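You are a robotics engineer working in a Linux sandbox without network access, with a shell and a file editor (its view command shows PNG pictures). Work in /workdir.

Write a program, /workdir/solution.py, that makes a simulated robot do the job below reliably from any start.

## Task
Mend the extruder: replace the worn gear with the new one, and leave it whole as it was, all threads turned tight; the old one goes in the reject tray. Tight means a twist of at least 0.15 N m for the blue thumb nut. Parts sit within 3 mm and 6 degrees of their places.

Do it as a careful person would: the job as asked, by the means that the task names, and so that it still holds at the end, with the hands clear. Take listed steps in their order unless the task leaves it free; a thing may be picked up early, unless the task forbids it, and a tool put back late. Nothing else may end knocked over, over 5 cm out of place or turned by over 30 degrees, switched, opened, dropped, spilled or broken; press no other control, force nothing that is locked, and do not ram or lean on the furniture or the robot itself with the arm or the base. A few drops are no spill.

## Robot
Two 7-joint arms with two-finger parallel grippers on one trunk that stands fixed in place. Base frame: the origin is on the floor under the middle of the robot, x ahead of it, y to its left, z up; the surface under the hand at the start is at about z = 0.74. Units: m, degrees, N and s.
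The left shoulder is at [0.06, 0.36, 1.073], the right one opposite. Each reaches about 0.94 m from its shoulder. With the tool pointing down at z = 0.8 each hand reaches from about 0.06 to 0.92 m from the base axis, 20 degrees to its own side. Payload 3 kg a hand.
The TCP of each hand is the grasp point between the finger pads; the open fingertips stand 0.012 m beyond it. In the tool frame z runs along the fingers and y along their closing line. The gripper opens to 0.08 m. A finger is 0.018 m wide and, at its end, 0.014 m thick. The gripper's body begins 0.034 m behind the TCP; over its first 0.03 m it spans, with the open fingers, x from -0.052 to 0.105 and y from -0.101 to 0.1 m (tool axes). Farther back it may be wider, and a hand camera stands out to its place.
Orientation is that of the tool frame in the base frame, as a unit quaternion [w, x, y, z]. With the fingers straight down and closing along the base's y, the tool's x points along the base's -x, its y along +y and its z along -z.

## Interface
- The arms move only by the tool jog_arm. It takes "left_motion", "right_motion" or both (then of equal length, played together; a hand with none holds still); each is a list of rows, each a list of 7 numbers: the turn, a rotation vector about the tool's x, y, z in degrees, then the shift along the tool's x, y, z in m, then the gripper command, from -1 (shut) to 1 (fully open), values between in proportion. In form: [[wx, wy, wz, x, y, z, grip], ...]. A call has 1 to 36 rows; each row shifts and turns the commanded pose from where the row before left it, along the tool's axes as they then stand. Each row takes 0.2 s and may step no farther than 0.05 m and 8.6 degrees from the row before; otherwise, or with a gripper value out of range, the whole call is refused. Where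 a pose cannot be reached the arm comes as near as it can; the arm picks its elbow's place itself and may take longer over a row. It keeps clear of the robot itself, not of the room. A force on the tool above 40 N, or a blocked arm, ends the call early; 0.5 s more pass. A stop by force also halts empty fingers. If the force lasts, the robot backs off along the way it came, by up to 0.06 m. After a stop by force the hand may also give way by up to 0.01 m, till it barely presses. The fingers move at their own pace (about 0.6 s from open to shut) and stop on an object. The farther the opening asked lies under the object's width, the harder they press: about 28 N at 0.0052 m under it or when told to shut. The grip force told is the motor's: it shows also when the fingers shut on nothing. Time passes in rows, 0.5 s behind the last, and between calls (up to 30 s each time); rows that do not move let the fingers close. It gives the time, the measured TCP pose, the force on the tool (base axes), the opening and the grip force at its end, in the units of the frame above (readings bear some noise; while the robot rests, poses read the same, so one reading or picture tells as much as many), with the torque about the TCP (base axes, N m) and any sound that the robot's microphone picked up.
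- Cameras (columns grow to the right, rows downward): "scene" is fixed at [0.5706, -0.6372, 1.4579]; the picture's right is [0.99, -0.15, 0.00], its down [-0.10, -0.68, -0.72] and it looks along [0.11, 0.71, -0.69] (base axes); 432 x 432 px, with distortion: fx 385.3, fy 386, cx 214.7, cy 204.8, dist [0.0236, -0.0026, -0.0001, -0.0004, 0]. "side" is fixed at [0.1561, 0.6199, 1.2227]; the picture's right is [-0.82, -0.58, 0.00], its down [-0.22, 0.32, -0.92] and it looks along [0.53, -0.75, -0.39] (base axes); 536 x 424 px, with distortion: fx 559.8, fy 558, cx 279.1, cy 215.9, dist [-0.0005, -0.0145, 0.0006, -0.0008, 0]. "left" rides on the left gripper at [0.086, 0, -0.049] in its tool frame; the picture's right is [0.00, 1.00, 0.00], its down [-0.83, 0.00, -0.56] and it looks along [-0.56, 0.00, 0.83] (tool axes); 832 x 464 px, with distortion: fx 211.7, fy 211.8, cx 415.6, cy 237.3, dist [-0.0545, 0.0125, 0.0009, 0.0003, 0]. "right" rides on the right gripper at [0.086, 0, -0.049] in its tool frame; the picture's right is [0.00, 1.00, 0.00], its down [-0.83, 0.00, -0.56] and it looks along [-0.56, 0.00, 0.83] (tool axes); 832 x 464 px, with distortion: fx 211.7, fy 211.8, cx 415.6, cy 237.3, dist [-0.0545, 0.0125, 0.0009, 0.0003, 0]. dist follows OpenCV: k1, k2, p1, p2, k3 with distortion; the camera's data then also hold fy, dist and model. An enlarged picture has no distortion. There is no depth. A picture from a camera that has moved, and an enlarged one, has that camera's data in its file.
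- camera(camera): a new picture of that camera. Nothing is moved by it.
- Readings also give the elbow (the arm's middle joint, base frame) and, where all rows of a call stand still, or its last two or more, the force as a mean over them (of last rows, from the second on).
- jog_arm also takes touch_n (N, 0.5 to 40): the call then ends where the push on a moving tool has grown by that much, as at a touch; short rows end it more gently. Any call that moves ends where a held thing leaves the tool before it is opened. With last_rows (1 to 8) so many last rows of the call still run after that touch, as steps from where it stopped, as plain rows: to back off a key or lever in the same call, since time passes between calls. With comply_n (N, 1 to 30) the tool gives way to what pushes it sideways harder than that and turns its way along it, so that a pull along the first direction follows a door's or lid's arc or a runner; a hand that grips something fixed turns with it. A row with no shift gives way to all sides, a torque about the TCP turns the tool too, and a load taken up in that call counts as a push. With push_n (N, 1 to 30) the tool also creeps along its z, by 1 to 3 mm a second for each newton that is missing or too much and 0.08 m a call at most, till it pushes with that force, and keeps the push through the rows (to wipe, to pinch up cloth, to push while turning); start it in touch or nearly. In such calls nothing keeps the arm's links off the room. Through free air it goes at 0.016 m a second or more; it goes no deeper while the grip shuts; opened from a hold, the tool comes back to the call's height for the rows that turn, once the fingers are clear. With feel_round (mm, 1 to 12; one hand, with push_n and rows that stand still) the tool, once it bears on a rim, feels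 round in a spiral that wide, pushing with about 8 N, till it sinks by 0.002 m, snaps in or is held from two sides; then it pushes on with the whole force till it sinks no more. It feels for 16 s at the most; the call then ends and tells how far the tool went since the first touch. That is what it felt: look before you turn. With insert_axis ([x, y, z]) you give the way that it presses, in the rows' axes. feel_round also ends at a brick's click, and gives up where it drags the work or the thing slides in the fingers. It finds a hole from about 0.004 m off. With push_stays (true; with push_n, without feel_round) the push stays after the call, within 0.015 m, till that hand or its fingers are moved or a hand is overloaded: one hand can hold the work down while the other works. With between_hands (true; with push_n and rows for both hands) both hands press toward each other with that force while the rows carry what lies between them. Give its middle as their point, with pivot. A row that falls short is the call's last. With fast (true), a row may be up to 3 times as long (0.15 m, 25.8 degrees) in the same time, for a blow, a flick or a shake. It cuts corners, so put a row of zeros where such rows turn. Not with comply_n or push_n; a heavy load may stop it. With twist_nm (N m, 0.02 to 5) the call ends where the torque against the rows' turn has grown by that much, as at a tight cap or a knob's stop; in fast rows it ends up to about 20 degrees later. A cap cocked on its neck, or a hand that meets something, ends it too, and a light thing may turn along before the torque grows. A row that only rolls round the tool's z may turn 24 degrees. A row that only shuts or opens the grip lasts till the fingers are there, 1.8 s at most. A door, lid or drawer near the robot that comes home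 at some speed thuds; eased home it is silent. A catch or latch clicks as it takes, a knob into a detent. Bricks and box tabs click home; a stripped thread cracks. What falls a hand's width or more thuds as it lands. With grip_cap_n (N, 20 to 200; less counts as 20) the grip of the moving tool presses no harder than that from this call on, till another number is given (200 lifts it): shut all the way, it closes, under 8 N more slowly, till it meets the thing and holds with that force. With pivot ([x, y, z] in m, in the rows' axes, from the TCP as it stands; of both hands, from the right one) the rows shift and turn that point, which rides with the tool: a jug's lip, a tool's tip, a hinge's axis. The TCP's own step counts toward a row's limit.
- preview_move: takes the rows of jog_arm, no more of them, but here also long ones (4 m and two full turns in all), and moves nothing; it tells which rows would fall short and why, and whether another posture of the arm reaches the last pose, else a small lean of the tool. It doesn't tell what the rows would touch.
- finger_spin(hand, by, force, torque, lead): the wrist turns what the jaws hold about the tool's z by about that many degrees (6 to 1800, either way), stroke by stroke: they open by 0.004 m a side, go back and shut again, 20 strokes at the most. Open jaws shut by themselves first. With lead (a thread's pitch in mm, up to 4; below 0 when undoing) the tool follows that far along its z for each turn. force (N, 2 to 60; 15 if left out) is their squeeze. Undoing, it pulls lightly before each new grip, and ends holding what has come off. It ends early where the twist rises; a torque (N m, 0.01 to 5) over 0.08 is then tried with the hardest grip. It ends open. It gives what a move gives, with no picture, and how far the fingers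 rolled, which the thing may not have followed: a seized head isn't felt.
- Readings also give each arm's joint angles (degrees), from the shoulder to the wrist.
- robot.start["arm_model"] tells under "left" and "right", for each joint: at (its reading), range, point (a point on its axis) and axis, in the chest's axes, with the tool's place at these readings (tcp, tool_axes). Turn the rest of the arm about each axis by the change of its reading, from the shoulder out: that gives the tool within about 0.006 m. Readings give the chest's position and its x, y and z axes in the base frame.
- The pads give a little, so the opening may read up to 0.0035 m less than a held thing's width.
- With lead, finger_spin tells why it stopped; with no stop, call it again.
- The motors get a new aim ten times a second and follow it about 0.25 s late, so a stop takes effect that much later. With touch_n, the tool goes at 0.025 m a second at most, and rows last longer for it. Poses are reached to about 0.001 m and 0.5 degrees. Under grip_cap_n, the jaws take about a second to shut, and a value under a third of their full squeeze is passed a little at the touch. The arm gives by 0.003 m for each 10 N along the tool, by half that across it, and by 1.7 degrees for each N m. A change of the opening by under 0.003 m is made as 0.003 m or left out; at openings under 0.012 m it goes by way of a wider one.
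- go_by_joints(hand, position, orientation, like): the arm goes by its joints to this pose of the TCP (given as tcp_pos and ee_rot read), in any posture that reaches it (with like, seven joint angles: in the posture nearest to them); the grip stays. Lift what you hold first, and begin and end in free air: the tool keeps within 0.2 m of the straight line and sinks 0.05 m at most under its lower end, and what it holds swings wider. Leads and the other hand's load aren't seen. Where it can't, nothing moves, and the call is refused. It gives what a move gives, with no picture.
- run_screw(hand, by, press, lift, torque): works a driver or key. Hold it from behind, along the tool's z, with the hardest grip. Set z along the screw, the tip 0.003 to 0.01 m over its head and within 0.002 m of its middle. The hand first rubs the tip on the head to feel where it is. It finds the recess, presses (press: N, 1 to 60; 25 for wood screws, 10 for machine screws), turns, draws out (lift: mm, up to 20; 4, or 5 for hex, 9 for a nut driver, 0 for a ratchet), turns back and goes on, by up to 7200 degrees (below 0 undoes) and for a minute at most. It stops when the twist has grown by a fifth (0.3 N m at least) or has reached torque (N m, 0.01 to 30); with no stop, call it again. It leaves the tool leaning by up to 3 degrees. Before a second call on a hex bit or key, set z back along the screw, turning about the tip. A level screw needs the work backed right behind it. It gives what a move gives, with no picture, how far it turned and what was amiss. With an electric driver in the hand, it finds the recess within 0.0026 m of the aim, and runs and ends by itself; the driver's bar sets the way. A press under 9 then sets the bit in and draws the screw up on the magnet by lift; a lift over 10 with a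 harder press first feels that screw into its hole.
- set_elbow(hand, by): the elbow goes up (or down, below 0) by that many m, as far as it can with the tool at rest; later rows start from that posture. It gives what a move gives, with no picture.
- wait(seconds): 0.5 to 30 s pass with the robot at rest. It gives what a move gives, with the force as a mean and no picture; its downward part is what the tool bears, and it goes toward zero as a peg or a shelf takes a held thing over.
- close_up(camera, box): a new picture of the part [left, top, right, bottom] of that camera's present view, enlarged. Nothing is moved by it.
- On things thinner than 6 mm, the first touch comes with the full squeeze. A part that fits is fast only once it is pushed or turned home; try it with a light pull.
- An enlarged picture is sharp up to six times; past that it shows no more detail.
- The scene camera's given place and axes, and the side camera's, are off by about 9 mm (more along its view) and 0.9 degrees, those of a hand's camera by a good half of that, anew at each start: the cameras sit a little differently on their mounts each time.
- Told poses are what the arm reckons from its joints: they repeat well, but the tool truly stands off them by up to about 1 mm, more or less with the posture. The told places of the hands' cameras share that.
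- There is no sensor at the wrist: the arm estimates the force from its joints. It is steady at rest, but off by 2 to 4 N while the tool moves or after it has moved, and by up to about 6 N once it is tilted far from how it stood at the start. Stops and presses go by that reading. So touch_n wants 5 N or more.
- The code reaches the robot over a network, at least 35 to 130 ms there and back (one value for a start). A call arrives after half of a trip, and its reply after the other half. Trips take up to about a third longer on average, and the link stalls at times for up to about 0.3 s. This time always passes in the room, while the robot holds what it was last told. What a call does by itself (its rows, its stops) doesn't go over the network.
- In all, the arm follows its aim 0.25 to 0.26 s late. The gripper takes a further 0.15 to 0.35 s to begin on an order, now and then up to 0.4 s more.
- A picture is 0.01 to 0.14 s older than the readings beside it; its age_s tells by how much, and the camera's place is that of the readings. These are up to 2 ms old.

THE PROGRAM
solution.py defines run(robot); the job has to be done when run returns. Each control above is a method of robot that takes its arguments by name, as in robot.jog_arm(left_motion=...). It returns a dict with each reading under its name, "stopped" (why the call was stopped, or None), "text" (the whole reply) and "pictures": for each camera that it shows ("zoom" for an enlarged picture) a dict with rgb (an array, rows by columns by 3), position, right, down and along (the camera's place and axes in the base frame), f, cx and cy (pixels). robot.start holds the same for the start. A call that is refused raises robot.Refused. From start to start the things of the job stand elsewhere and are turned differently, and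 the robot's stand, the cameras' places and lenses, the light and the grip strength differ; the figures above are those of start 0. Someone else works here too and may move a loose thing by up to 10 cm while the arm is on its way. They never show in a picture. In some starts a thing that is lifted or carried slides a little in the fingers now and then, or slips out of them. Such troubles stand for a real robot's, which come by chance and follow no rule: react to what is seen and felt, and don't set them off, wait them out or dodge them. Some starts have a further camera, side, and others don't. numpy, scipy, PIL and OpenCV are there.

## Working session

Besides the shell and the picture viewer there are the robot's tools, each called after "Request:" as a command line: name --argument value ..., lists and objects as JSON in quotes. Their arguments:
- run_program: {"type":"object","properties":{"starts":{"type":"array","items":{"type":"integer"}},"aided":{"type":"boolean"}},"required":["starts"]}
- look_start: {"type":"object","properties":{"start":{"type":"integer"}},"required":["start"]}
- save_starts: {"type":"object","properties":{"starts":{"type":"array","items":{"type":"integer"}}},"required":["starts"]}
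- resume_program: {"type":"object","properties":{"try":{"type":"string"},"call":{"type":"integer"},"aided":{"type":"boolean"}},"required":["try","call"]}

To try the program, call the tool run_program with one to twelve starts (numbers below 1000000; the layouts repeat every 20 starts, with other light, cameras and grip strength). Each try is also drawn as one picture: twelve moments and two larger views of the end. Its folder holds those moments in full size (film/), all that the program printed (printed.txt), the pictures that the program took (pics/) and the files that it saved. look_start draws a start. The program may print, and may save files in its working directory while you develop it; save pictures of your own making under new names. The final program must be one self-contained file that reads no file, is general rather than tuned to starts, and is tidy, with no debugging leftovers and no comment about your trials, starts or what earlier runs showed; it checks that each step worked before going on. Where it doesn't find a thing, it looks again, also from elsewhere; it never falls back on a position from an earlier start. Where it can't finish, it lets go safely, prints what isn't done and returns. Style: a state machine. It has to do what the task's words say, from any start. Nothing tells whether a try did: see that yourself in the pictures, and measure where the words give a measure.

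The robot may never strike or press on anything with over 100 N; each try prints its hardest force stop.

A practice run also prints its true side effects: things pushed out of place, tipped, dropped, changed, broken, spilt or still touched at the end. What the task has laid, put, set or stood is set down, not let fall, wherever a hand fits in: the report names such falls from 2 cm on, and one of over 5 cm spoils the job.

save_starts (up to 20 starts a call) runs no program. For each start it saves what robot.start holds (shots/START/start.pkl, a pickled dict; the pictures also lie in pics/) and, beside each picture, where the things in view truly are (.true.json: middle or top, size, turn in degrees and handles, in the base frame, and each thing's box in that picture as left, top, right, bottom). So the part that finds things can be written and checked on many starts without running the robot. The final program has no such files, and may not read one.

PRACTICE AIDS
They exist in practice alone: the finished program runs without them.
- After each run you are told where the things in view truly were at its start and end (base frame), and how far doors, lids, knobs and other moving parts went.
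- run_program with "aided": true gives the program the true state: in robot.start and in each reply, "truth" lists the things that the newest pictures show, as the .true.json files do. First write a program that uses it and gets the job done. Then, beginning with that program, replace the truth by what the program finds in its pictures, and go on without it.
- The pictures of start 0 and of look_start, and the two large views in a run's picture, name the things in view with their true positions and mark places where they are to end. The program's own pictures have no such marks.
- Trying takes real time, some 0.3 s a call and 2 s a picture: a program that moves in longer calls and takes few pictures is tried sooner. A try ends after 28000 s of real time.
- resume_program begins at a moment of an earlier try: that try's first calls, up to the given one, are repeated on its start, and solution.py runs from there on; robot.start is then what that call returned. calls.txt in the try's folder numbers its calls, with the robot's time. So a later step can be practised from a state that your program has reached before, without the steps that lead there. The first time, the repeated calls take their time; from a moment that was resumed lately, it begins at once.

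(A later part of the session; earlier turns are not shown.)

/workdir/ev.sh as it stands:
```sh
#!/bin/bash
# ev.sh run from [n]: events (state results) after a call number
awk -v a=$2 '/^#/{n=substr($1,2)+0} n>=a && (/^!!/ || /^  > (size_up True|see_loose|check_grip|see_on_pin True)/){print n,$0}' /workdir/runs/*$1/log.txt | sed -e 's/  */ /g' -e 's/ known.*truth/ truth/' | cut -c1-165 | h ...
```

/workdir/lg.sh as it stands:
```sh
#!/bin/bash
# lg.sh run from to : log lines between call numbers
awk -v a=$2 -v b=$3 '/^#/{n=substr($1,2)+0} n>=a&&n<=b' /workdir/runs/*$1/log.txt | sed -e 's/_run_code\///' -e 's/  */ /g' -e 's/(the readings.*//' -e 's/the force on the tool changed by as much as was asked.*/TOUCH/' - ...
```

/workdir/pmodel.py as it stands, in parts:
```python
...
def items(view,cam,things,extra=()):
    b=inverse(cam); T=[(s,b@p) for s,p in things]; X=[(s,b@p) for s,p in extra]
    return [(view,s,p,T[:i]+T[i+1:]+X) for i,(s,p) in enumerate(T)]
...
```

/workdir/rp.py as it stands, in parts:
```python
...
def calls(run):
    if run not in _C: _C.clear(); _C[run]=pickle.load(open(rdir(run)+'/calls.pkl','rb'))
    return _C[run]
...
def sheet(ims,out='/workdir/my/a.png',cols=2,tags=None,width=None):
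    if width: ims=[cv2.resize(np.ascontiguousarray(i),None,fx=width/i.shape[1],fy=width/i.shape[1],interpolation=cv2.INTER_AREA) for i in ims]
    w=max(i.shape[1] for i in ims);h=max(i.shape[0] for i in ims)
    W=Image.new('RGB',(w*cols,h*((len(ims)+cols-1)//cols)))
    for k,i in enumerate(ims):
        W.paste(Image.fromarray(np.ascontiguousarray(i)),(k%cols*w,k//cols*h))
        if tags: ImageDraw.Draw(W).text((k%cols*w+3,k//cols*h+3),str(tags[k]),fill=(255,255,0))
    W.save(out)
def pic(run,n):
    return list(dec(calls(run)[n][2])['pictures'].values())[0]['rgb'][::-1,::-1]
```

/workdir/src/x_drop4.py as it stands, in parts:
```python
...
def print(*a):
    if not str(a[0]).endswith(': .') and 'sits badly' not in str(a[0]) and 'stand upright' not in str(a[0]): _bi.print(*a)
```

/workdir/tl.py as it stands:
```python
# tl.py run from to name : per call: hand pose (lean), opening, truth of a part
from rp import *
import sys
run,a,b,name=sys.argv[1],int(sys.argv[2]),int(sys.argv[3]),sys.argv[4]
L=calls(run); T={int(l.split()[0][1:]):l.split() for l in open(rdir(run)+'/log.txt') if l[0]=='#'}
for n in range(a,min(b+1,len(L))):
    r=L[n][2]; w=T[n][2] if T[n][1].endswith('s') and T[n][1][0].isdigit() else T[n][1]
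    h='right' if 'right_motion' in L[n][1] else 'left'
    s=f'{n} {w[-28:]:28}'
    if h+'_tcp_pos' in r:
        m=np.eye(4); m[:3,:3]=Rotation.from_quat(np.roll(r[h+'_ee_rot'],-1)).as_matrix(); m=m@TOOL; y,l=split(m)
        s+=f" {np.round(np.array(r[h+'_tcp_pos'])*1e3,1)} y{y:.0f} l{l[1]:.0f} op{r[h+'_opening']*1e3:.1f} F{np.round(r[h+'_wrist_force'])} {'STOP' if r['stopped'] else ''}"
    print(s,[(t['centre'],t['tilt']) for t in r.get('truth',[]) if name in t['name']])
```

```bash
cd /workdir && python3 tl.py 025_start0 744 766 cover | cut -c1-200; ./lg.sh 025_start0 760 764 260; python3 tl.py 025_start0 483 488 bearing | cut -c1-200;  python3 tl.py 025_start0 505 514 bearing | cut -c1-200; python3 tl.py 025_start0 554 561 bearing | cut -c1-200
```

```text
744 pick_up/lift/feel            [684.  266.  888.9] y-89 l-0 op35.8 F[-1. -0. -1.]  [([0.684, 0.266, 0.879], 0)]
745 fit/travel/go                [624.5  -1.6 887.6] y-90 l-0 op35.8 F[-1. -1.  0.]  [([0.625, -0.002, 0.878], 0)]
746 fit/find_extruder/look       [([0.625, -0.002, 0.878], 0)]
747 fit/check_grip/look          [([0.625, -0.002, 0.878], 0)]
748 fit/travel/go                [671.3  -0.4 888.1] y-90 l0 op0.0 F[-2.  2.  1.] STOP [([0.643, 0.0, 0.761], 0)]
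749 _run_code/recover/grip       [671.3  -0.1 887.7] y-90 l0 op12.0 F[-1.  2.  1.]  [([0.643, 0.0, 0.761], 0)]
750 recover/rise/go              [671.2  -0.1 903.3] y-90 l0 op12.0 F[-1. -1. -1.]  [([0.643, 0.0, 0.761], 0)]
751 le_as_main/_run_code/recover [671.1  -0.1 903.1] y-90 l0 op12.0 F[-1. -1. -1.]  [([0.643, 0.0, 0.761], 0)]
752 look_for/travel/go           [685.   -1.5 904. ] y-89 l-0 op80.0 F[-2. -1.  1.]  [([0.643, 0.0, 0.761], 0)]
753 look_for/find_extruder/look  [([0.643, 0.0, 0.761], 0)]
754 look_for/see_on_pin/look     [([0.643, 0.0, 0.761], 0)]
755 hover_over/travel/go         [670.3 -19.4 958. ] y-90 l-0 op80.0 F[-0. -1.  0.]  [([0.643, 0.0, 0.761], 0)]
756 spot/look_down_on/look       [([0.643, 0.0, 0.761], 0)]
757 hover_over/travel/go         [641.7 -63.1 903.1] y-90 l0 op80.0 F[-2. -1.  1.]  [([0.643, 0.0, 0.761], 0)]
758 size_up/view_of/look         [([0.643, 0.0, 0.761], 0)]
759 hover_over/travel/go         [640.2  67.4 902.8] y-90 l0 op80.0 F[-2. -1.  0.]  [([0.643, 0.0, 0.761], 0)]
760 size_up/view_of/look         [([0.643, 0.0, 0.761], 0)]
761 pick_up/travel/go            [637.7 -68.8 891.6] y-97 l42 op50.0 F[ 0. -0.  0.]  [([0.643, 0.0, 0.761], 0)]
762 pick_up/travel/go            [637.7 -68.5 891.7] y-97 l42 op50.0 F[-0. -0.  1.]  [([0.643, 0.0, 0.761], 0)]
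763 pick_up/travel/go            [637.7 -68.2 891.4] y-97 l42 op50.0 F[-2. -1. -1.]  [([0.643, 0.0, 0.761], 0)]
764 _run_code/recover/grip       [637.6 -68.6 891.8] y-97 l42 op62.0 F[-1.  0.  0.]  [([0.643, 0.0, 0.761], 0)]
765 recover/rise/go              [637.6 -68.4 902.6] y-97 l42 op62.0 F[-0. -1.  0.]  [([0.643, 0.0, 0.761], 0)]
766 le_as_main/_run_code/recover [637.6 -68.5 902.7] y-97 l42 op62.0 F[-0. -1.  0.]  [([0.643, 0.0, 0.761], 0)]
#760 size_up/view_of/look close_up [345, 181, 484, 308]
 sup [0.49, 0.99]
 sup [0.49, 0.99]
 sup [0.49, 0.99]
 sup [0.49, 1.0]
 sup [0.5, 0.99]
 sup [0.49, 0.99]
 sup [0.49, 0.99]
 sup [0.49, 1.0]
 sup [0.0, 0.0]
 sup [0.0, 0.0]
 sup [0.0, 0.0]
 sup [0.02, 0.0]
 sup [0.2, 0.15]
 sup [0.19, 0.16]
 sup [0.17, 0.17]
 sup [0.18, 0.23]
 sup [0.03, 0.0]
 sup [0.02, 0.0]
 sup [0.02, 0.0]
 sup [0.02, 0.0]
 sup [0.48, 0.99]
 sup [0.49, 0.99]
 sup [0.49, 0.99]
 sup [0.49, 1.0]
 sup [0.18, 0.24]
 sup [0.17, 0.22]
 sup [0.17, 0.23]
 sup [0.14, 0.23]
 sup [0.57, 0.99]
 sup [0.49, 0.99]
 sup [0.49, 0.99]
 sup [0.49, 1.0]
 sup [0.5, 0.99]
 sup [0.49, 0.99]
 sup [0.49, 0.99]
 sup [0.49, 1.0]
 sup [0.49, 0.99]
 sup [0.49, 0.99]
 sup [0.49, 0.99]
 sup [0.49, 1.0]
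 sup [0.49, 1.0]
 sup [0.49, 0.99]
 sup [0.49, 0.99]
 sup [0.49, 1.0]
 sup [0.95, 0.99]
 sup [0.49, 0.99]
 sup [0.49, 0.99]
 sup [0.49, 1.0]
 sup [0.5, 0.99]
 sup [0.49, 0.99]
 sup [0.49, 0.99]
 sup [0.49, 1.0]
 sup [0.98]
 sup [0.99]
 sup [0.98]
 sup [0.99]
 sup [0.98]
 sup [0.99]
 sup [0.98]
 sup [0.99]
 sup [0.0]
 sup [0.0]
 sup [0.02]
 sup [0.0]
 sup [0.02]
 sup [0.0]
 sup [0.01]
 sup [0.0]
 sup [0.98]
 sup [0.99]
 sup [0.98]
 sup [0.99]
 sup [0.98]
 sup [0.99]
 sup [0.98]
 sup [0.99]
 sup [0.98]
 sup [0.99]
 sup [0.98]
 sup [0.99]
 sup [0.98]
 sup [0.99]
 sup [0.98]
 sup [0.99]
 sup [0.98]
 sup [0.99]
 sup [0.98]
 sup [0.99]
 sup [0.98]
 sup [0.99]
 sup [0.98]
 sup [0.99]
 sup [0.98]
 sup [0.99]
 sup [0.98]
 sup [0.99]
 > size_up True cover err [ 0.3 -0.1 0.1] yaw 90.5/90.0 tilt 0.0/0 at [0.643, 0.0, 0.761]
== pick_up cover attempts 2
#761 1725s pick_up/travel/go l [637.7, -68.8, 891.6] y-97.3 j7 -51.6 F [0.2, -0.2, 0.0] Mz 0.11 op 0.05 0.0 
#762 1726s pick_up/travel/go l [637.7, -68.5, 891.7] y-97.3 j7 -51.5 F [-0.5, -0.4, 1.0] Mz 0.06 op 0.05 0.0 
#763 1727s pick_up/travel/go l [637.7, -68.2, 891.4] y-97.3 j7 -51.3 F [-2.1, -1.1, -0.6] Mz -0.03 op 0.05 0.1 
!! pick_up OutOfReach the left hand does not get to its aim
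== recover cover attempts 3
#764 1728s recover/grip l [637.6, -68.6, 891.8] y-97.3 j7 -51.9 F [-1.3, 0.5, 0.1] Mz 0.02 op 0.062 0.1 
483 pick_up/travel/go            [655.3   4.4 888.9] y3 l-12 op35.8 F[-0.  2. -2.]  [([0.664, 0.005, 0.805], 2)]
484 pick_up/approach/feel        [654.8   4.6 861.6] y3 l-12 op35.8 F[0. 1. 1.]  [([0.664, 0.005, 0.805], 2)]
485 pick_up/see_loose/look       [([0.664, 0.005, 0.805], 2)]
486 close_on/approach/feel       [659.3   5.  837.4] y2 l-12 op35.8 F[-2. -0.  1.]  [([0.664, 0.005, 0.805], 2)]
487 close_on/approach/feel       [662.9   5.4 821.4] y3 l-12 op35.8 F[-2. -0.  1.] STOP [([0.664, 0.005, 0.805], 2)]
488 _run_code/recover/grip       [662.8   5.3 821.4] y3 l-12 op47.8 F[-1. -1. -0.]  [([0.664, 0.005, 0.805], 2)]
505 pick_up/see_loose/look       [([0.664, 0.005, 0.805], 2)]
506 close_on/approach/feel       [659.8   5.8 838.1] y-11 l-12 op36.2 F[-3. -1.  1.]  [([0.664, 0.005, 0.805], 2)]
507 close_on/reach/go            [658.6   6.3 836.7] y-11 l-12 op36.2 F[0. 0. 2.]  [([0.664, 0.005, 0.805], 2)]
508 close_on/reach/go            [659.6   6.2 838.1] y-11 l-12 op36.2 F[-2.  1. -0.]  [([0.664, 0.005, 0.805], 2)]
509 close_on/reach/go            [659.6   6.2 838.1] y-11 l-12 op36.2 F[-2.  1. -0.]  [([0.664, 0.005, 0.805], 2)]
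510 close_on/approach/feel       [662.6   5.3 820.7] y-10 l-12 op36.0 F[-4.  2.  7.]  [([0.664, 0.005, 0.805], 2)]
511 close_on/reach/go            [662.9   5.  820.5] y-11 l-12 op35.9 F[-7.  4. 11.]  [([0.664, 0.005, 0.805], 2)]
512 close_on/reach/go            [663.1   5.  820.4] y-11 l-12 op36.0 F[-7.  4. 15.]  [([0.664, 0.005, 0.805], 2)]
513 close_on/reach/go            [663.1   5.  820.5] y-11 l-12 op36.1 F[-9.  4. 18.]  [([0.664, 0.005, 0.805], 2)]
514 _run_code/recover/grip       [662.7   3.8 820.7] y-11 l-12 op47.6 F[-1.  0. -1.]  [([0.664, 0.005, 0.805], 2)]
554 pick_up/see_loose/look       [([0.664, 0.005, 0.805], 2)]
555 close_on/approach/feel       [664.6   5.1 839.1] y179 l0 op36.0 F[-1. -0.  1.]  [([0.664, 0.005, 0.805], 2)]
556 close_on/approach/feel       [664.8   4.8 820.8] y179 l-0 op35.9 F[-2.  1.  6.]  [([0.664, 0.005, 0.805], 2)]
557 close_on/reach/go            [664.7   4.7 820.8] y180 l0 op35.8 F[-5.  1.  8.]  [([0.664, 0.005, 0.805], 2)]
558 close_on/reach/go            [664.9   4.7 820.8] y179 l0 op35.8 F[-3.  1. 11.]  [([0.664, 0.005, 0.805], 2)]
559 close_on/reach/go            [664.9   4.8 820.7] y179 l0 op36.0 F[-5. -1. 13.]  [([0.664, 0.005, 0.805], 2)]
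560 close_on/close_on/grip       [665.6   3.4 821. ] y179 l-0 op0.0 F[-3.  2.  3.] STOP [([0.663, 0.005, 0.805], 1)]
561 _run_code/recover/grip       [665.8   3.3 821. ] y179 l0 op11.9 F[-2.  1.  3.]  [([0.661, 0.006, 0.805], 0)]
```

```bash
cd /workdir && cat rp.py | cut -c1-200 | head -70; ls runs/025_start0 runs/025_start0/film | head -40
```

```text
# offline replay helpers: load(run) ; job_at(run, n, name)
import os,sys,pickle,glob,time
os.makedirs('/tmp/rp',exist_ok=True); os.chdir('/tmp/rp')
exec(''.join(open(f).read() for f in sorted(glob.glob('/workdir/src/[1-49]_*.py'))))
os.chdir('/workdir')
from PIL import Image, ImageDraw
np.set_printoptions(precision=2,suppress=True,linewidth=200)
_C={}
def rdir(run): return glob.glob(f'/workdir/runs/*{run}')[-1] if not os.path.isdir(f'/workdir/runs/{run}') else f'/workdir/runs/{run}'
def calls(run):
    if run not in _C: _C.clear(); _C[run]=pickle.load(open(rdir(run)+'/calls.pkl','rb'))
    return _C[run]
def snaps(run): return pickle.load(open(rdir(run)+'/snaps.pkl','rb'))
def dec(r):
    r=dict(r); r['pictures']={k:{kk:(cv2.imdecode(vv,1) if kk=='rgb' else vv) for kk,vv in v.items()} for k,v in r['pictures'].items()}; return r
class Diverged(BaseException): pass
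class Fake:
    Refused=ValueError
    def __init__(s,run,n=0):
        s.L=calls(run); s.n=n; s.start=dec(s.L[0][2]); s.truth=None
        for c in s.L[:n+1]: s.truth=c[2].get('truth',s.truth)
    def __getattr__(s,name):
        def call(**k):
            s.n+=1
            if s.n>=len(s.L) or s.L[s.n][0]!=name: raise Diverged(f'{s.n} {name}')
            r=dec(s.L[s.n][2]); s.truth=r.get('truth',s.truth); return r
        return call
def job_at(run,snap):
    j=Job(Fake(run,snap[0])); _restore(j,snap[3]); return j,[_things(j)[i] for i in snap[2]]
def find(run,n,name=None):
    c=[s for s in snaps(run) if s[0]<=n and (name is None or s[1]==name)]; return c[-1]
def overlay(view,items,zoom=1,flip=True):
    img=(255*(view.rgb/255)**0.8).astype(np.uint8)
    if zoom!=1: img=cv2.resize(img,None,fx=zoom,fy=zoom,interpolation=cv2.INTER_CUBIC)
    for it in items:
        _,shape,seen,bl=view.arrange(*it)
        m=Match(view,shape,seen,bl,0.001)
        px=view.pixels(apply(seen,m.points))
        ok=(abs(m.misses(seen))<0.5*MM+0.7*m.scale)&(m.clarity>0.5)
        for p,o in zip(px,ok):
            cv2.circle(img,tuple(np.round(((p+0.5)*zoom-0.5)*16).astype(int)),24,(0,255,0) if o else (255,0,255),-1,cv2.LINE_AA,4)
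    return img[::-1,::-1] if flip else img
def sheet(ims,out='/workdir/my/a.png',cols=2,tags=None,width=None):
    if width: ims=[cv2.resize(np.ascontiguousarray(i),None,fx=width/i.shape[1],fy=width/i.shape[1],interpolation=cv2.INTER_AREA) for i in ims]
    w=max(i.shape[1] for i in ims);h=max(i.shape[0] for i in ims)
    W=Image.new('RGB',(w*cols,h*((len(ims)+cols-1)//cols)))
    for k,i in enumerate(ims):
        W.paste(Image.fromarray(np.ascontiguousarray(i)),(k%cols*w,k//cols*h))
        if tags: ImageDraw.Draw(W).text((k%cols*w+3,k//cols*h+3),str(tags[k]),fill=(255,255,0))
    W.save(out)
def pic(run,n):
    return list(dec(calls(run)[n][2])['pictures'].values())[0]['rgb'][::-1,::-1]
runs/025_start0:
calls.pkl
calls.txt
film
film.png
log.txt
pics
printed.txt
snaps.pkl
solution.py

runs/025_start0/film:
00_0s.png
01_66s.png
02_119s.png
03_203s.png
04_315s.png
05_512s.png
06_702s.png
07_922s.png
08_1144s.png
09_1439s.png
10_1790s.png
11_2172s.png
```

```bash
cd /workdir && python3 -c "
from rp import *
ims=[pic('025_start0',n) for n in (485,505,554,760)]
sheet(ims,width=520,cols=2,tags=[485,505,554,760])
"; ./lg.sh 025_start0 560 560 420 | grep -v sup; grep -n "bearing\|shaft" runs/025_start0/printed.txt | cut -c1-200 | head
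```

```text
#560 1130s close_on/close_on/grip l [665.6, 3.4, 821.0] y179.0 j7 -133.5 F [-3.1, 2.2, 3.2] Mz 0.06 op 0.0 0.1 the force on the tool passed its limit at 40 N (the reading stops so far: 2, the hardest at 40 N
!! pick_up Mishap the left hand was stopped in row 1 (left hand): the force on the tool passed its limit at 40 N 
== recover bearing attempts 5
```

View /workdir/my/a.png

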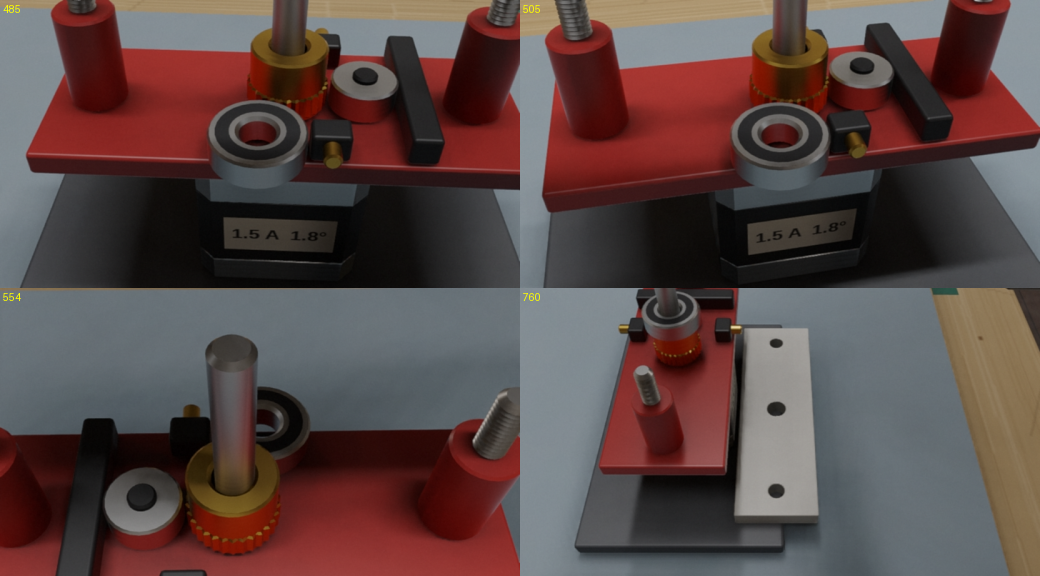

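```bash
cd /workdir && cat sl.py | cut -c1-220; ls runs | sed 's/_start.*//' | sort | uniq -c | tr '\n' ' '
```

```text
# where really slipped parts came to lie (aided runs)
import pickle,glob,sys,re,numpy as np
TN={'worn gear':'worn gear','new gear':'new gear','bearing':'ball bearing','cover':'extruder cover','thumb nut':'blue thumb nut','feed wheel':'feed wheel'}
for d in sorted(glob.glob('runs/0*')):
    if d[5:8]<sys.argv[1]: continue
    try: lines=open(d+'/log.txt').read().split('\n')
    except OSError: continue
    n=0; ev=[]
    for l in lines:
        if l[:1]=='#': n=int(l.split()[0][1:]); last=l
        m=re.match(r'!! (\w+) Mishap the (.*) slipped from',l)
        if m and (not ev or ev[-1][0]!=n): ev.append((n,m.group(1),m.group(2),last.split()[2]))
    if not ev: continue
    L=pickle.load(open(d+'/calls.pkl','rb'))
    if 'truth' not in L[0][2]: continue
    E=np.array([t for t in L[0][2]['truth'] if 'cover' in t['name']][0]['centre'])*[1,1,0]+[0,0,0.748]
    for n,st,name,w in ev:
        prev=[t.get('centre') for k in range(max(0,n-40),n) for t in L[k][2].get('truth',[])]
        for k in range(n+2,min(len(L),n+30)):
            T=[t for t in L[k][2].get('truth',[]) if t['name']==TN[name] and (name!='thumb nut' or t['centre'] not in prev)]
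            if T and L[k][0]=='close_up': print(d[5:],st,name,np.round((np.array(T[0]['centre'])-E)*1e3),'tilt',T[0]['tilt']); break
        else: print(d[5:],st,name,'unseen')
      1 002       1 003       1 004       1 005       1 006       1 007       1 008       2 009       2 010      12 011       1 012      12 013      12 014      12 015      12 016      12 017       1 018      12 019      12 020       8 021      12 022      12 023       1 024      10 025 
```

```bash
cd /workdir && time python3 sl.py 011 2>&1 | tail -70
```

```text
013_start29 pick_up bearing [ 46. 154.   3.] tilt 0
013_start30 reject worn gear [ -48. -167.    8.] tilt 0
013_start37 pick_up cover [  0. 206.   4.] tilt 0
015_start18 park thumb nut [-174.   50.   -1.] tilt 180
015_start21 park thumb nut [-79. 111.   7.] tilt 0
015_start21 park thumb nut [-89. 130.   7.] tilt 0
015_start21 park cover [-23. 261.   4.] tilt 0
015_start39 reject worn gear [ -38. -127.    8.] tilt 0
017_start17 park feed wheel [-36. 332.   7.] tilt 180
017_start2 park feed wheel [-15. 275.   7.] tilt 0
021_start17 park thumb nut [-66. 112.   7.] tilt 0
022_start52 fit thumb nut [44. 89.  7.] tilt 0
022_start55 park feed wheel [ -4. 123.   7.] tilt 0
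022_start55 fit thumb nut [-51.  35.  11.] tilt 40
022_start60 reject worn gear [ -46. -165.    8.] tilt 0
022_start63 pick_up new gear [ 33. 201.   8.] tilt 0
023_start70 park thumb nut [-24. 188.   7.] tilt 0
023_start72 fit cover [-48.  40.  12.] tilt 28
025_start0 pick_up cover [-56. -37.  10.] tilt 165
025_start0 fit cover [-42.   0.  13.] tilt 0
025_start2 park feed wheel [ 58. 287.   7.] tilt 0
025_start2 park feed wheel [-53. 286.   7.] tilt 180
real	0m2.403s
user	0m1.453s
sys	0m0.802s
```

```bash
cd /workdir && python3 -c "
from rp import *
s=calls('025_start0')[0][2]
for side in ('left','right'):
    m=s['arm_model'][side]
    print({k:(np.round(v,3).tolist() if k!='tool_axes' else 0) for k,v in m.items()})
"; cat w2.py w3.py | cut -c1-200; grep -l preview_move runs/*/calls.txt | head -3
```

```text
from rp import *
s=[s for s in snaps('023_start72') if s[0]==299 and s[1]=='pick_up'][0]
j,_=job_at('023_start72',s); p=j.part; E=j.bench.extruder.position; keep=p.pose
def show(tag):
    t=time.time(); h=j.plan_grip(p)
    if h is None: print(tag,None); return
    y,l=split(h); loc=p.in_fingers(h)
    print(tag,np.round((h[:3,3]-p.position)*1e3,1),round(y),np.round(l),'local',np.round(loc[:3,3]*1e3),np.round(turn_of(loc)),'res',round(cant_of(inverse(h)@p.pose)),'%.1fs'%(time.time()-t))
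    return h,loc
show('real')
for q in j.bench.loose(p): q.known=False
show('alone')
for dy in (-0.02,-0.04,-0.06): p.put(pose((0,dy,0))@keep); show(dy)
for c in (0,10,40,60,90):
    p.put(p.resting(canted(upright(E+[0,0.2,0],-80),c),E[2])); h,loc=show(('free',c))
    p.local=loc; p.carrier=j.hand; r=j.bench.parking_pose(p,j.hand); print('     park',np.round((r[:3,3]-E)*1e3),split(r),round(tilt(r@loc)))
from rp import *
s=[s for s in snaps('023_start72') if s[0]==299 and s[1]=='pick_up'][0]
j,_=job_at('023_start72',s); p=j.part; b=j.bench; E=b.extruder.position; keep=p.pose
for q in b.loose(p): q.known=False
p.put(pose((0,-0.04,0))@keep); print((p.position-E)*1e3)
R=[]
for h,m in p.ways_to_hold():
    if not j.hand.can_turn_to(heading(h)) or abs((h[:3,3]-p.position)[1])<0.04: continue
    c=[min(gap(p.room,backed(h,k),*it) for it in b.placed(p)) for k in (0,0.015,0.03,0.05)]
    R.append((min(c),gap(p.room,h,BOARD,b.board.pose),h,c))
R.sort(key=lambda r:-min(r[0],r[1]+0.001))
for c,g,h,cs in R[:6]:
    y,l=split(h); w=[(round(float(gap(Shape(a),h,Shape(e),b.extruder.pose))*1e3,1),i,k) for i,a in enumerate(p.room.solids) for k,e in enumerate(EXTRUDER.solids)]
    print(np.round(np.array(cs)*1e3,1),'%.1f'%(g*1e3),np.round((h[:3,3]-p.position)*1e3,1),round(y),np.round(l),sorted(w)[:2])Traceback (most recent call last):
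  File "<string>", line 6, in <module>
    print({k:(np.round(v,3).tolist() if k!='tool_axes' else 0) for k,v in m.items()})
              ~~~~~~~~^^^^^
    return _wrapfunc(a, 'round', decimals=decimals, out=out)
    return _wrapit(obj, method, *args, **kwds)
    result = getattr(arr, method)(*args, **kwds)
numpy._core._exceptions._UFuncOutputCastingError: Cannot cast ufunc 'multiply' output from dtype('float64') to dtype('bool') with casting rule 'same_kind'
```

```bash
cd /workdir && python3 -c "
from rp import *
s=calls('025_start0')[0][2]
for side in ('left','right'):
    m=s['arm_model'][side]
    print({k:v for k,v in m.items() if k in ('range','at','point','axis')}, list(m))
"
```

```text
{'at': [4.44, -2.89, 0.38, 117.71, 0.02, 65.21, 4.84], 'range': [[-164.0, 164.0], [-99.0, 99.0], [-164.0, 164.0], [6.0, 174.0], [-164.0, 164.0], [-33.0, 179.0], [-209.0, 119.0]], 'point': [[0.06, 0.36, 0.0], [0.06, 0.36, 0.0], [0.0441, 0.3612, 0.3156], [0.1262, 0.3543, 0.3198], [0.508, 0.3222, 0.2335], [0.508, 0.3222, 0.2335], [0.5957, 0.3148, 0.1264]], 'axis': [[0.0, 0.0, -1.0], [0.0774, 0.997, 0.0], [0.0503, -0.0039, -0.9987], [0.0839, 0.9965, 0.0003], [-0.9045, 0.076, 0.4197], [0.0838, 0.9965, 0.0], [0.0005, 0.0, 1.0]]} ['at', 'range', 'point', 'axis', 'slides', 'tcp', 'tool_axes']
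{'at': [13.43, -6.35, 5.53, 129.08, 0.73, 57.25, 18.51], 'range': [[-164.0, 164.0], [-99.0, 99.0], [-164.0, 164.0], [6.0, 174.0], [-164.0, 164.0], [-33.0, 179.0], [-209.0, 119.0]], 'point': [[0.06, -0.36, 0.0], [0.06, -0.36, 0.0], [0.026, -0.3681, 0.3141], [0.1035, -0.3414, 0.3231], [0.4517, -0.2236, 0.1848], [0.4517, -0.2236, 0.1848], [0.5351, -0.1956, 0.0778]], 'axis': [[0.0, 0.0, 1.0], [-0.2322, 0.9727, 0.0], [-0.1077, -0.0257, 0.9939], [-0.3244, 0.9459, -0.0107], [0.7974, 0.2673, -0.541], [-0.3179, 0.9481, 0.0], [0.0001, 0.0, -1.0]]} ['at', 'range', 'point', 'axis', 'slides', 'tcp', 'tool_axes']
```

```bash
cd /workdir && cat src/x_stop.py src/x_probe.py | cut -c1-200 | head -40; sed -n 1,139p src/9_debug.py | cut -c1-160 | head -90
```

```text
_fm = Job.finish_move
def _stop(self):
    out = _fm(self)
    return State.END if self.moves and self.goal is State.FIT and self.part.name == 'thumb nut' and self.bench.cover.carrier is self.bench.extruder else out
Job.finish_move = _stop


# ======== the hand's true bulk, by touch
def _probe(self):
    hand, bench = self.hand, self.bench
    E = bench.extruder.position
    n = int(round(self.robot.start['left_tcp_pos'][0] * 1e4))
    def touch(rel, turn, yaw=-90, pic=False):
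        high = upright(E + [*rel, 0.2], yaw)
        self.travel(high, 0.038)
        at = high @ pose(turn=turn)
        try:
            hand.go(at)
            hand.feel(raised(at, bench.level + 0.035 - hand_bulk(0.038).bottom(at)), 8)
            hit = hand.feel(raised(at, bench.level - 0.005 - at[2, 3]), 6, hand.CREEP)
            print(turn, hit, 'TCP over board %.1f' % ((hand.position[2] - 0.748) * 1e3), 'lean', np.round(split(hand.pose)[1], 1), 'j', hand.read('joint angles').round())
            if pic: self.robot.camera(camera='scene')
            hand.go(at)
        except Mishap as m: print(turn, m)
        hand.go(high)
    for l in (0, 25, 35, 44, 50, 56, 64, 72): touch((-0.11, 0.35), (0, l, 0), pic=l in (44, 64))
    for l in (-24, -30, -38, -50): touch((-0.1, 0.14), (0, l, 0))
    for r in (25, 35, -25, -35): touch((0.0, 0.33), (r, 0, 0))
    for yaw in (-180, -90, 0):
        self.travel(upright((0.5, -0.2, 1.05), yaw), 0.038)
        p = self.robot.camera(camera='scene')['pictures']['scene']
        d = hand.position + [0, 0, 0.08] - p['position']; u, v = p['f'] * (d @ p['right']) / (d @ p['along']) + p['cx'], p['f'] * (d @ p['down']) / (d @ p['along']) + p['cy']
        self.robot.close_up(camera='scene', box=[int(max(0, u - 110)), int(max(0, v - 110)), int(min(431, u + 110)), int(min(431, v + 110))])
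    return State.END
Job.next = _probe


# ======== development recorder (not part of the final program)
import pickle as _pickle, sys as _sys, traceback as _tb
_LOG = []
_TXT = open('log.txt', 'w')


def _note(*a):
    _TXT.write(' '.join(str(x) for x in a) + '\n'); _TXT.flush()


class _Recorder:
    def __init__(s, robot):
        s._r, s.start, s.Refused, s.n, s.truth, s.t = robot, robot.start, robot.Refused, 0, robot.start.get('truth'), 0
        _LOG.append(('start', {}, s._strip(robot.start)))

    def _strip(s, r):
        d = dict(r)
        d['pictures'] = {k: {kk: (cv2.imencode('.png', vv)[1] if kk == 'rgb' else vv) for kk, vv in v.items()} for k, v in r.get('pictures', {}).items()}
        return d

    def __getattr__(s, name):
        def call(**k):
            s.n += 1
            r = getattr(s._r, name)(**k)
            s.truth = r.get('truth', s.truth); s.t = r.get('time_s', s.t)
            _LOG.append((name, k, s._strip(r)))
            who = [f.name for f in _tb.extract_stack()[:-1] if f.name not in ('run', 'play', 'call', '<module>', 'wrapped')][-3:]
            h = 'left' if 'left_motion' in k or k.get('camera', k.get('hand')) == 'left' else 'right'
            if h + '_tcp_pos' in r:
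                q = np.array(r[h + '_ee_rot']); m = np.eye(4); m[:3, :3] = Rotation.from_quat(np.roll(q, -1)).as_matrix()
                heard = [l for l in r['text'].split('\n') if l.startswith('heard') or 'fell short' in l or 'hardest' in l and r['stopped'] and 'limit' in r['sto
                _note(f'#{s.n} {s.t:.0f}s', '/'.join(who), h[0], np.round(np.array(r[h + '_tcp_pos']) * 1e3, 1).tolist(), 'y%.1f' % heading(m @ TOOL), 'j7', r[h
                      'F', r[h + '_wrist_force'], 'Mz', r[h + '_moment'][2], 'op', r[h + '_opening'], r[h + '_finger_force'], (r['stopped'] or '').split(':', 1)
            else:
                _note(f'#{s.n}', '/'.join(who), name, k.get('box'))
            return r
        return call


_TN = {'worn gear': 'worn gear', 'new gear': 'new gear', 'bearing': 'ball bearing', 'cover': 'extruder cover', 'thumb nut': 'blue thumb nut',
       'feed wheel': 'feed wheel', 'extruder': 'extruder body', 'tray': 'reject tray'}


def _err(job, thing):
    c = [t for t in job.robot.truth or [] if t['name'] == _TN[thing.name]]
    if not c or not thing.known:
        return f'{thing.name} at {np.round(thing.pose[:3, 3] * 1e3, 1)} known {thing.known} truth {[(t["centre"], t["tilt"]) for t in c]}'
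    t = min(c, key=lambda t: np.linalg.norm(np.array(t['centre']) - thing.pose[:3, 3]))
    e = (thing.pose[:3, 3] - np.array(t['centre'])) * 1e3
    if thing.name in ('extruder', 'tray'):
        e[2] = (thing.pose[2, 3] - 0.748) * 1e3
    return f'{thing.name} err {np.round(e, 1)} yaw {heading(thing.pose):.1f}/{t["yaw"]} tilt {tilt(thing.pose):.1f}/{t["tilt"]} at {t["centre"]}'


_SNAPS = []


def _things(j):
    b = j.bench
    return [b.extruder, b.tray, b.board] + b.parts


def _snap(j):
    T = _things(j); H = [j.left, j.right]; A = T + H
    ix = lambda o: None if o is None else [i for i, a in enumerate(A) if a is o][0]
    plain = lambda o: {k: v for k, v in vars(o).items() if k not in ('shape', 'carrier', 'robot', 'load', 'reading', 'cells', 'bare', 'cluttered') and isinstanc
    import copy
    return copy.deepcopy(dict(things=[(ix(t.carrier), plain(t)) for t in T],
                hands=[(ix(h.load), {k: v for k, v in h.reading.items() if k not in ('pictures', 'truth', 'arm_model')}, plain(h)) for h in H],
                hand=ix(j.hand), moves=[(ix(p), g.name) for p, g in j.moves], job=plain(j), bench=plain(j.bench),
                bare=np.packbits(j.bench.bare), cluttered=np.packbits(j.bench.cluttered)))


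def _restore(j, s):
    T = _things(j); H = [j.left, j.right]; A = T + H
    ob = lambda i: None if i is None else A[i]
    for t, (c, d) in zip(T, s['things']):
        t.carrier = ob(c); t.local = d['local'].copy(); t.known = d['known']
        for k, v in d.items():
            if k not in ('width', 'height', 'hold', 'pin_top', 'seat', 'period', 'round', 'clear_opening', 'entry', 'local'): setattr(t, k, v)
    for h, (l, r, d) in zip(H, s['hands']):
        h.load, h.reading = ob(l), r
        for k, v in d.items():
            if k not in ('yaws', 'home_yaw', 'turns'): setattr(h, k, v.copy() if isinstance(v, np.ndarray) else v)
    j.hand = ob(s['hand']); j.moves = [(ob(p), State[g]) for p, g in s['moves']]
    vars(j).update(s['job']); vars(j.bench).update(s['bench'])
    n = j.bench.bare.size
    j.bench.bare = np.unpackbits(s['bare'])[:n].reshape(j.bench.bare.shape).astype(bool)
```

```bash
cd /workdir && for s in 2 4 11 14; do echo "=== $s"; ./ev.sh 025_start$s 0 400 | grep -B2 "Mishap\|OutOf\|GiveUp" | grep -v "^--" | grep -B2 "did not close\|stopped in\|met some\|not fit" | cut -c1-140 | head -24; done
```

```text
=== 2
227 > size_up True cover err [0.4 0.5 0.2] yaw 74.0/-106.0 tilt 22.3/23 at [0.58, 0.007, 0.759]
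230 > see_loose True cover err [-0.1 0.7 0.4] yaw 74.0/-106.0 tilt 22.3/23 at [0.58, 0.007, 0.759]
236 !! pick_up Mishap the fingers did not close on the cover
368 > size_up True worn gear err [-139.1 136. 55.2] yaw 91.6/31.0 tilt 90.0/90 at [0.762, -0.211, 0.757]
371 > see_loose True worn gear err [-139. 136.4 55.2] yaw 91.6/31.0 tilt 90.0/90 at [0.762, -0.211, 0.757]
373 !! pick_up Mishap the right hand met something on its way
--
589 !! STAGED bearing -6 44 [([-50.0, 36.0, 10.0], 42)]
603 > size_up True bearing err [-0. 1.5 0.7] yaw 3.4/-111.0 tilt 43.8/42 at [0.586, -0.013, 0.758]
603 !! pick_up Mishap the bearing lies where the hand does not fit
--
671 > size_up True cover err [ 0.4 0.3 -0.3] yaw 100.5/-80.0 tilt 26.5/27 at [0.573, 0.095, 0.76]
674 > see_loose True cover err [-0.1 -0.2 -0.2] yaw 100.3/-80.0 tilt 26.5/27 at [0.573, 0.095, 0.76]
679 !! pick_up Mishap the left hand was stopped in row 1 (left hand): the force on the tool passed its limit at 40 N (the readings are from 
--
788 !! park Mishap the cover does not stand upright yet
793 > see_loose True cover err [-0.2 0.5 0.4] yaw 89.7/-91.0 tilt 33.0/147 at [0.531, 0.076, 0.761]
802 !! pick_up Mishap the fingers did not close on the cover
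812 > size_up True cover err [0.3 0.4 0.2] yaw 90.5/-90.0 tilt 0.0/180 at [0.518, 0.076, 0.752]
815 > see_loose True cover err [0. 0.4 0.4] yaw 90.5/-90.0 tilt 0.0/180 at [0.518, 0.076, 0.752]
819 !! pick_up Mishap the left hand met something on its way
828 > size_up True cover err [0.1 0.8 0.7] yaw 90.5/-90.0 tilt 0.0/180 at [0.518, 0.076, 0.752]
831 > see_loose True cover err [0.1 0.7 0.6] yaw 90.5/-90.0 tilt 0.0/180 at [0.518, 0.076, 0.752]
833 !! pick_up Mishap the left hand met something on its way
=== 4
562 > size_up True cover err [-1.1 -1. -0.8] yaw 90.0/90.0 tilt 26.8/164 at [0.425, 0.144, 0.757]
565 > see_loose True cover err [ 0.1 -2.3 -0.6] yaw 89.6/90.0 tilt 26.8/164 at [0.425, 0.144, 0.757]
574 !! pick_up Mishap the fingers did not close on the cover
587 > size_up True cover err [ 0.4 -0.3 1.1] yaw 88.1/88.0 tilt 17.8/162 at [0.426, 0.143, 0.757]
590 > see_loose True cover err [0. 0. 0.9] yaw 88.2/88.0 tilt 17.8/162 at [0.426, 0.143, 0.757]
597 !! pick_up Mishap the fingers did not close on the cover
629 > see_loose True thumb nut err [ 0.5 -1.3 0.2] yaw -89.8/-120.0 tilt 0.0/0 at [0.427, 0.255, 0.755]
633 > see_loose True cover err [ 0.1 -0.3 1. ] yaw 88.3/88.0 tilt 17.8/162 at [0.426, 0.143, 0.757]
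639 !! pick_up Mishap the fingers did not close on the cover
=== 11
670 > size_up True cover err [0. 0. 0.9] yaw 89.5/-91.0 tilt 24.0/23 at [0.533, 0.08, 0.759]
673 > see_loose True cover err [-0.3 -0.4 0.7] yaw 89.7/-91.0 tilt 24.0/23 at [0.533, 0.08, 0.759]
679 !! pick_up Mishap the fingers did not close on the cover
=== 14
279 > size_up True cover err [0.2 0.1 1.2] yaw -37.3/143.0 tilt 34.6/146 at [0.591, 0.119, 0.761]
282 > see_loose True cover err [-0.3 0.1 1.3] yaw -37.3/143.0 tilt 34.6/146 at [0.591, 0.119, 0.761]
291 !! pick_up Mishap the fingers did not close on the cover
325 > size_up True cover err [ 0.6 -0.6 1. ] yaw 91.4/91.0 tilt 19.1/19 at [0.63, 0.078, 0.758]
328 > see_loose True cover err [-0.6 0.1 1. ] yaw 91.3/91.0 tilt 19.1/19 at [0.63, 0.078, 0.758]
337 !! pick_up Mishap the fingers did not close on the cover
367 > see_loose True thumb nut err [ 0.1 -0.4 0.7] yaw -89.5/-122.0 tilt 0.0/0 at [0.728, 0.171, 0.755]
371 > see_loose True cover err [-0.4 0.5 1.6] yaw 89.9/90.0 tilt 18.8/18 at [0.629, 0.077, 0.757]
379 !! pick_up Mishap the fingers did not close on the cover
389 > size_up True cover err [ 1.4 -0.4 2. ] yaw 89.3/89.0 tilt 18.1/18 at [0.627, 0.077, 0.757]
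392 > see_loose True cover err [0.2 0.6 1.6] yaw 89.3/89.0 tilt 18.1/18 at [0.627, 0.077, 0.757]
399 !! pick_up Mishap the fingers did not close on the cover
426 > see_loose True feed wheel err [ 0.3 -0.7 0.5] yaw -74.6/-149.0 tilt 0.0/0 at [0.591, 0.207, 0.755]
430 > see_loose True cover err [-0.2 0. 1.4] yaw 87.7/88.0 tilt 18.8/18 at [0.629, 0.077, 0.757]
435 !! pick_up Mishap the fingers did not close on the cover
445 > size_up True cover err [ 0.3 -1.1 1.2] yaw 86.8/86.0 tilt 17.3/17 at [0.627, 0.077, 0.757]
448 > see_loose True cover err [ 0.5 -0.5 1.3] yaw 86.5/86.0 tilt 17.3/17 at [0.627, 0.077, 0.757]
451 !! pick_up Mishap the fingers did not close on the cover
461 > size_up True cover err [-0.6 0.2 1.4] yaw 86.7/86.0 tilt 18.3/18 at [0.629, 0.076, 0.757]
464 > see_loose True cover err [-0.7 0.3 1.4] yaw 86.7/86.0 tilt 18.3/18 at [0.629, 0.076, 0.757]
471 !! pick_up Mishap the fingers did not close on the cover
481 > size_up True cover err [ 0.7 -0.3 1.5] yaw 81.4/81.0 tilt 18.1/18 at [0.629, 0.076, 0.757]
484 > see_loose True cover err [0.4 0.2 1.5] yaw 81.2/81.0 tilt 18.1/18 at [0.629, 0.076, 0.757]
491 !! pick_up Mishap the fingers did not close on the cover
```

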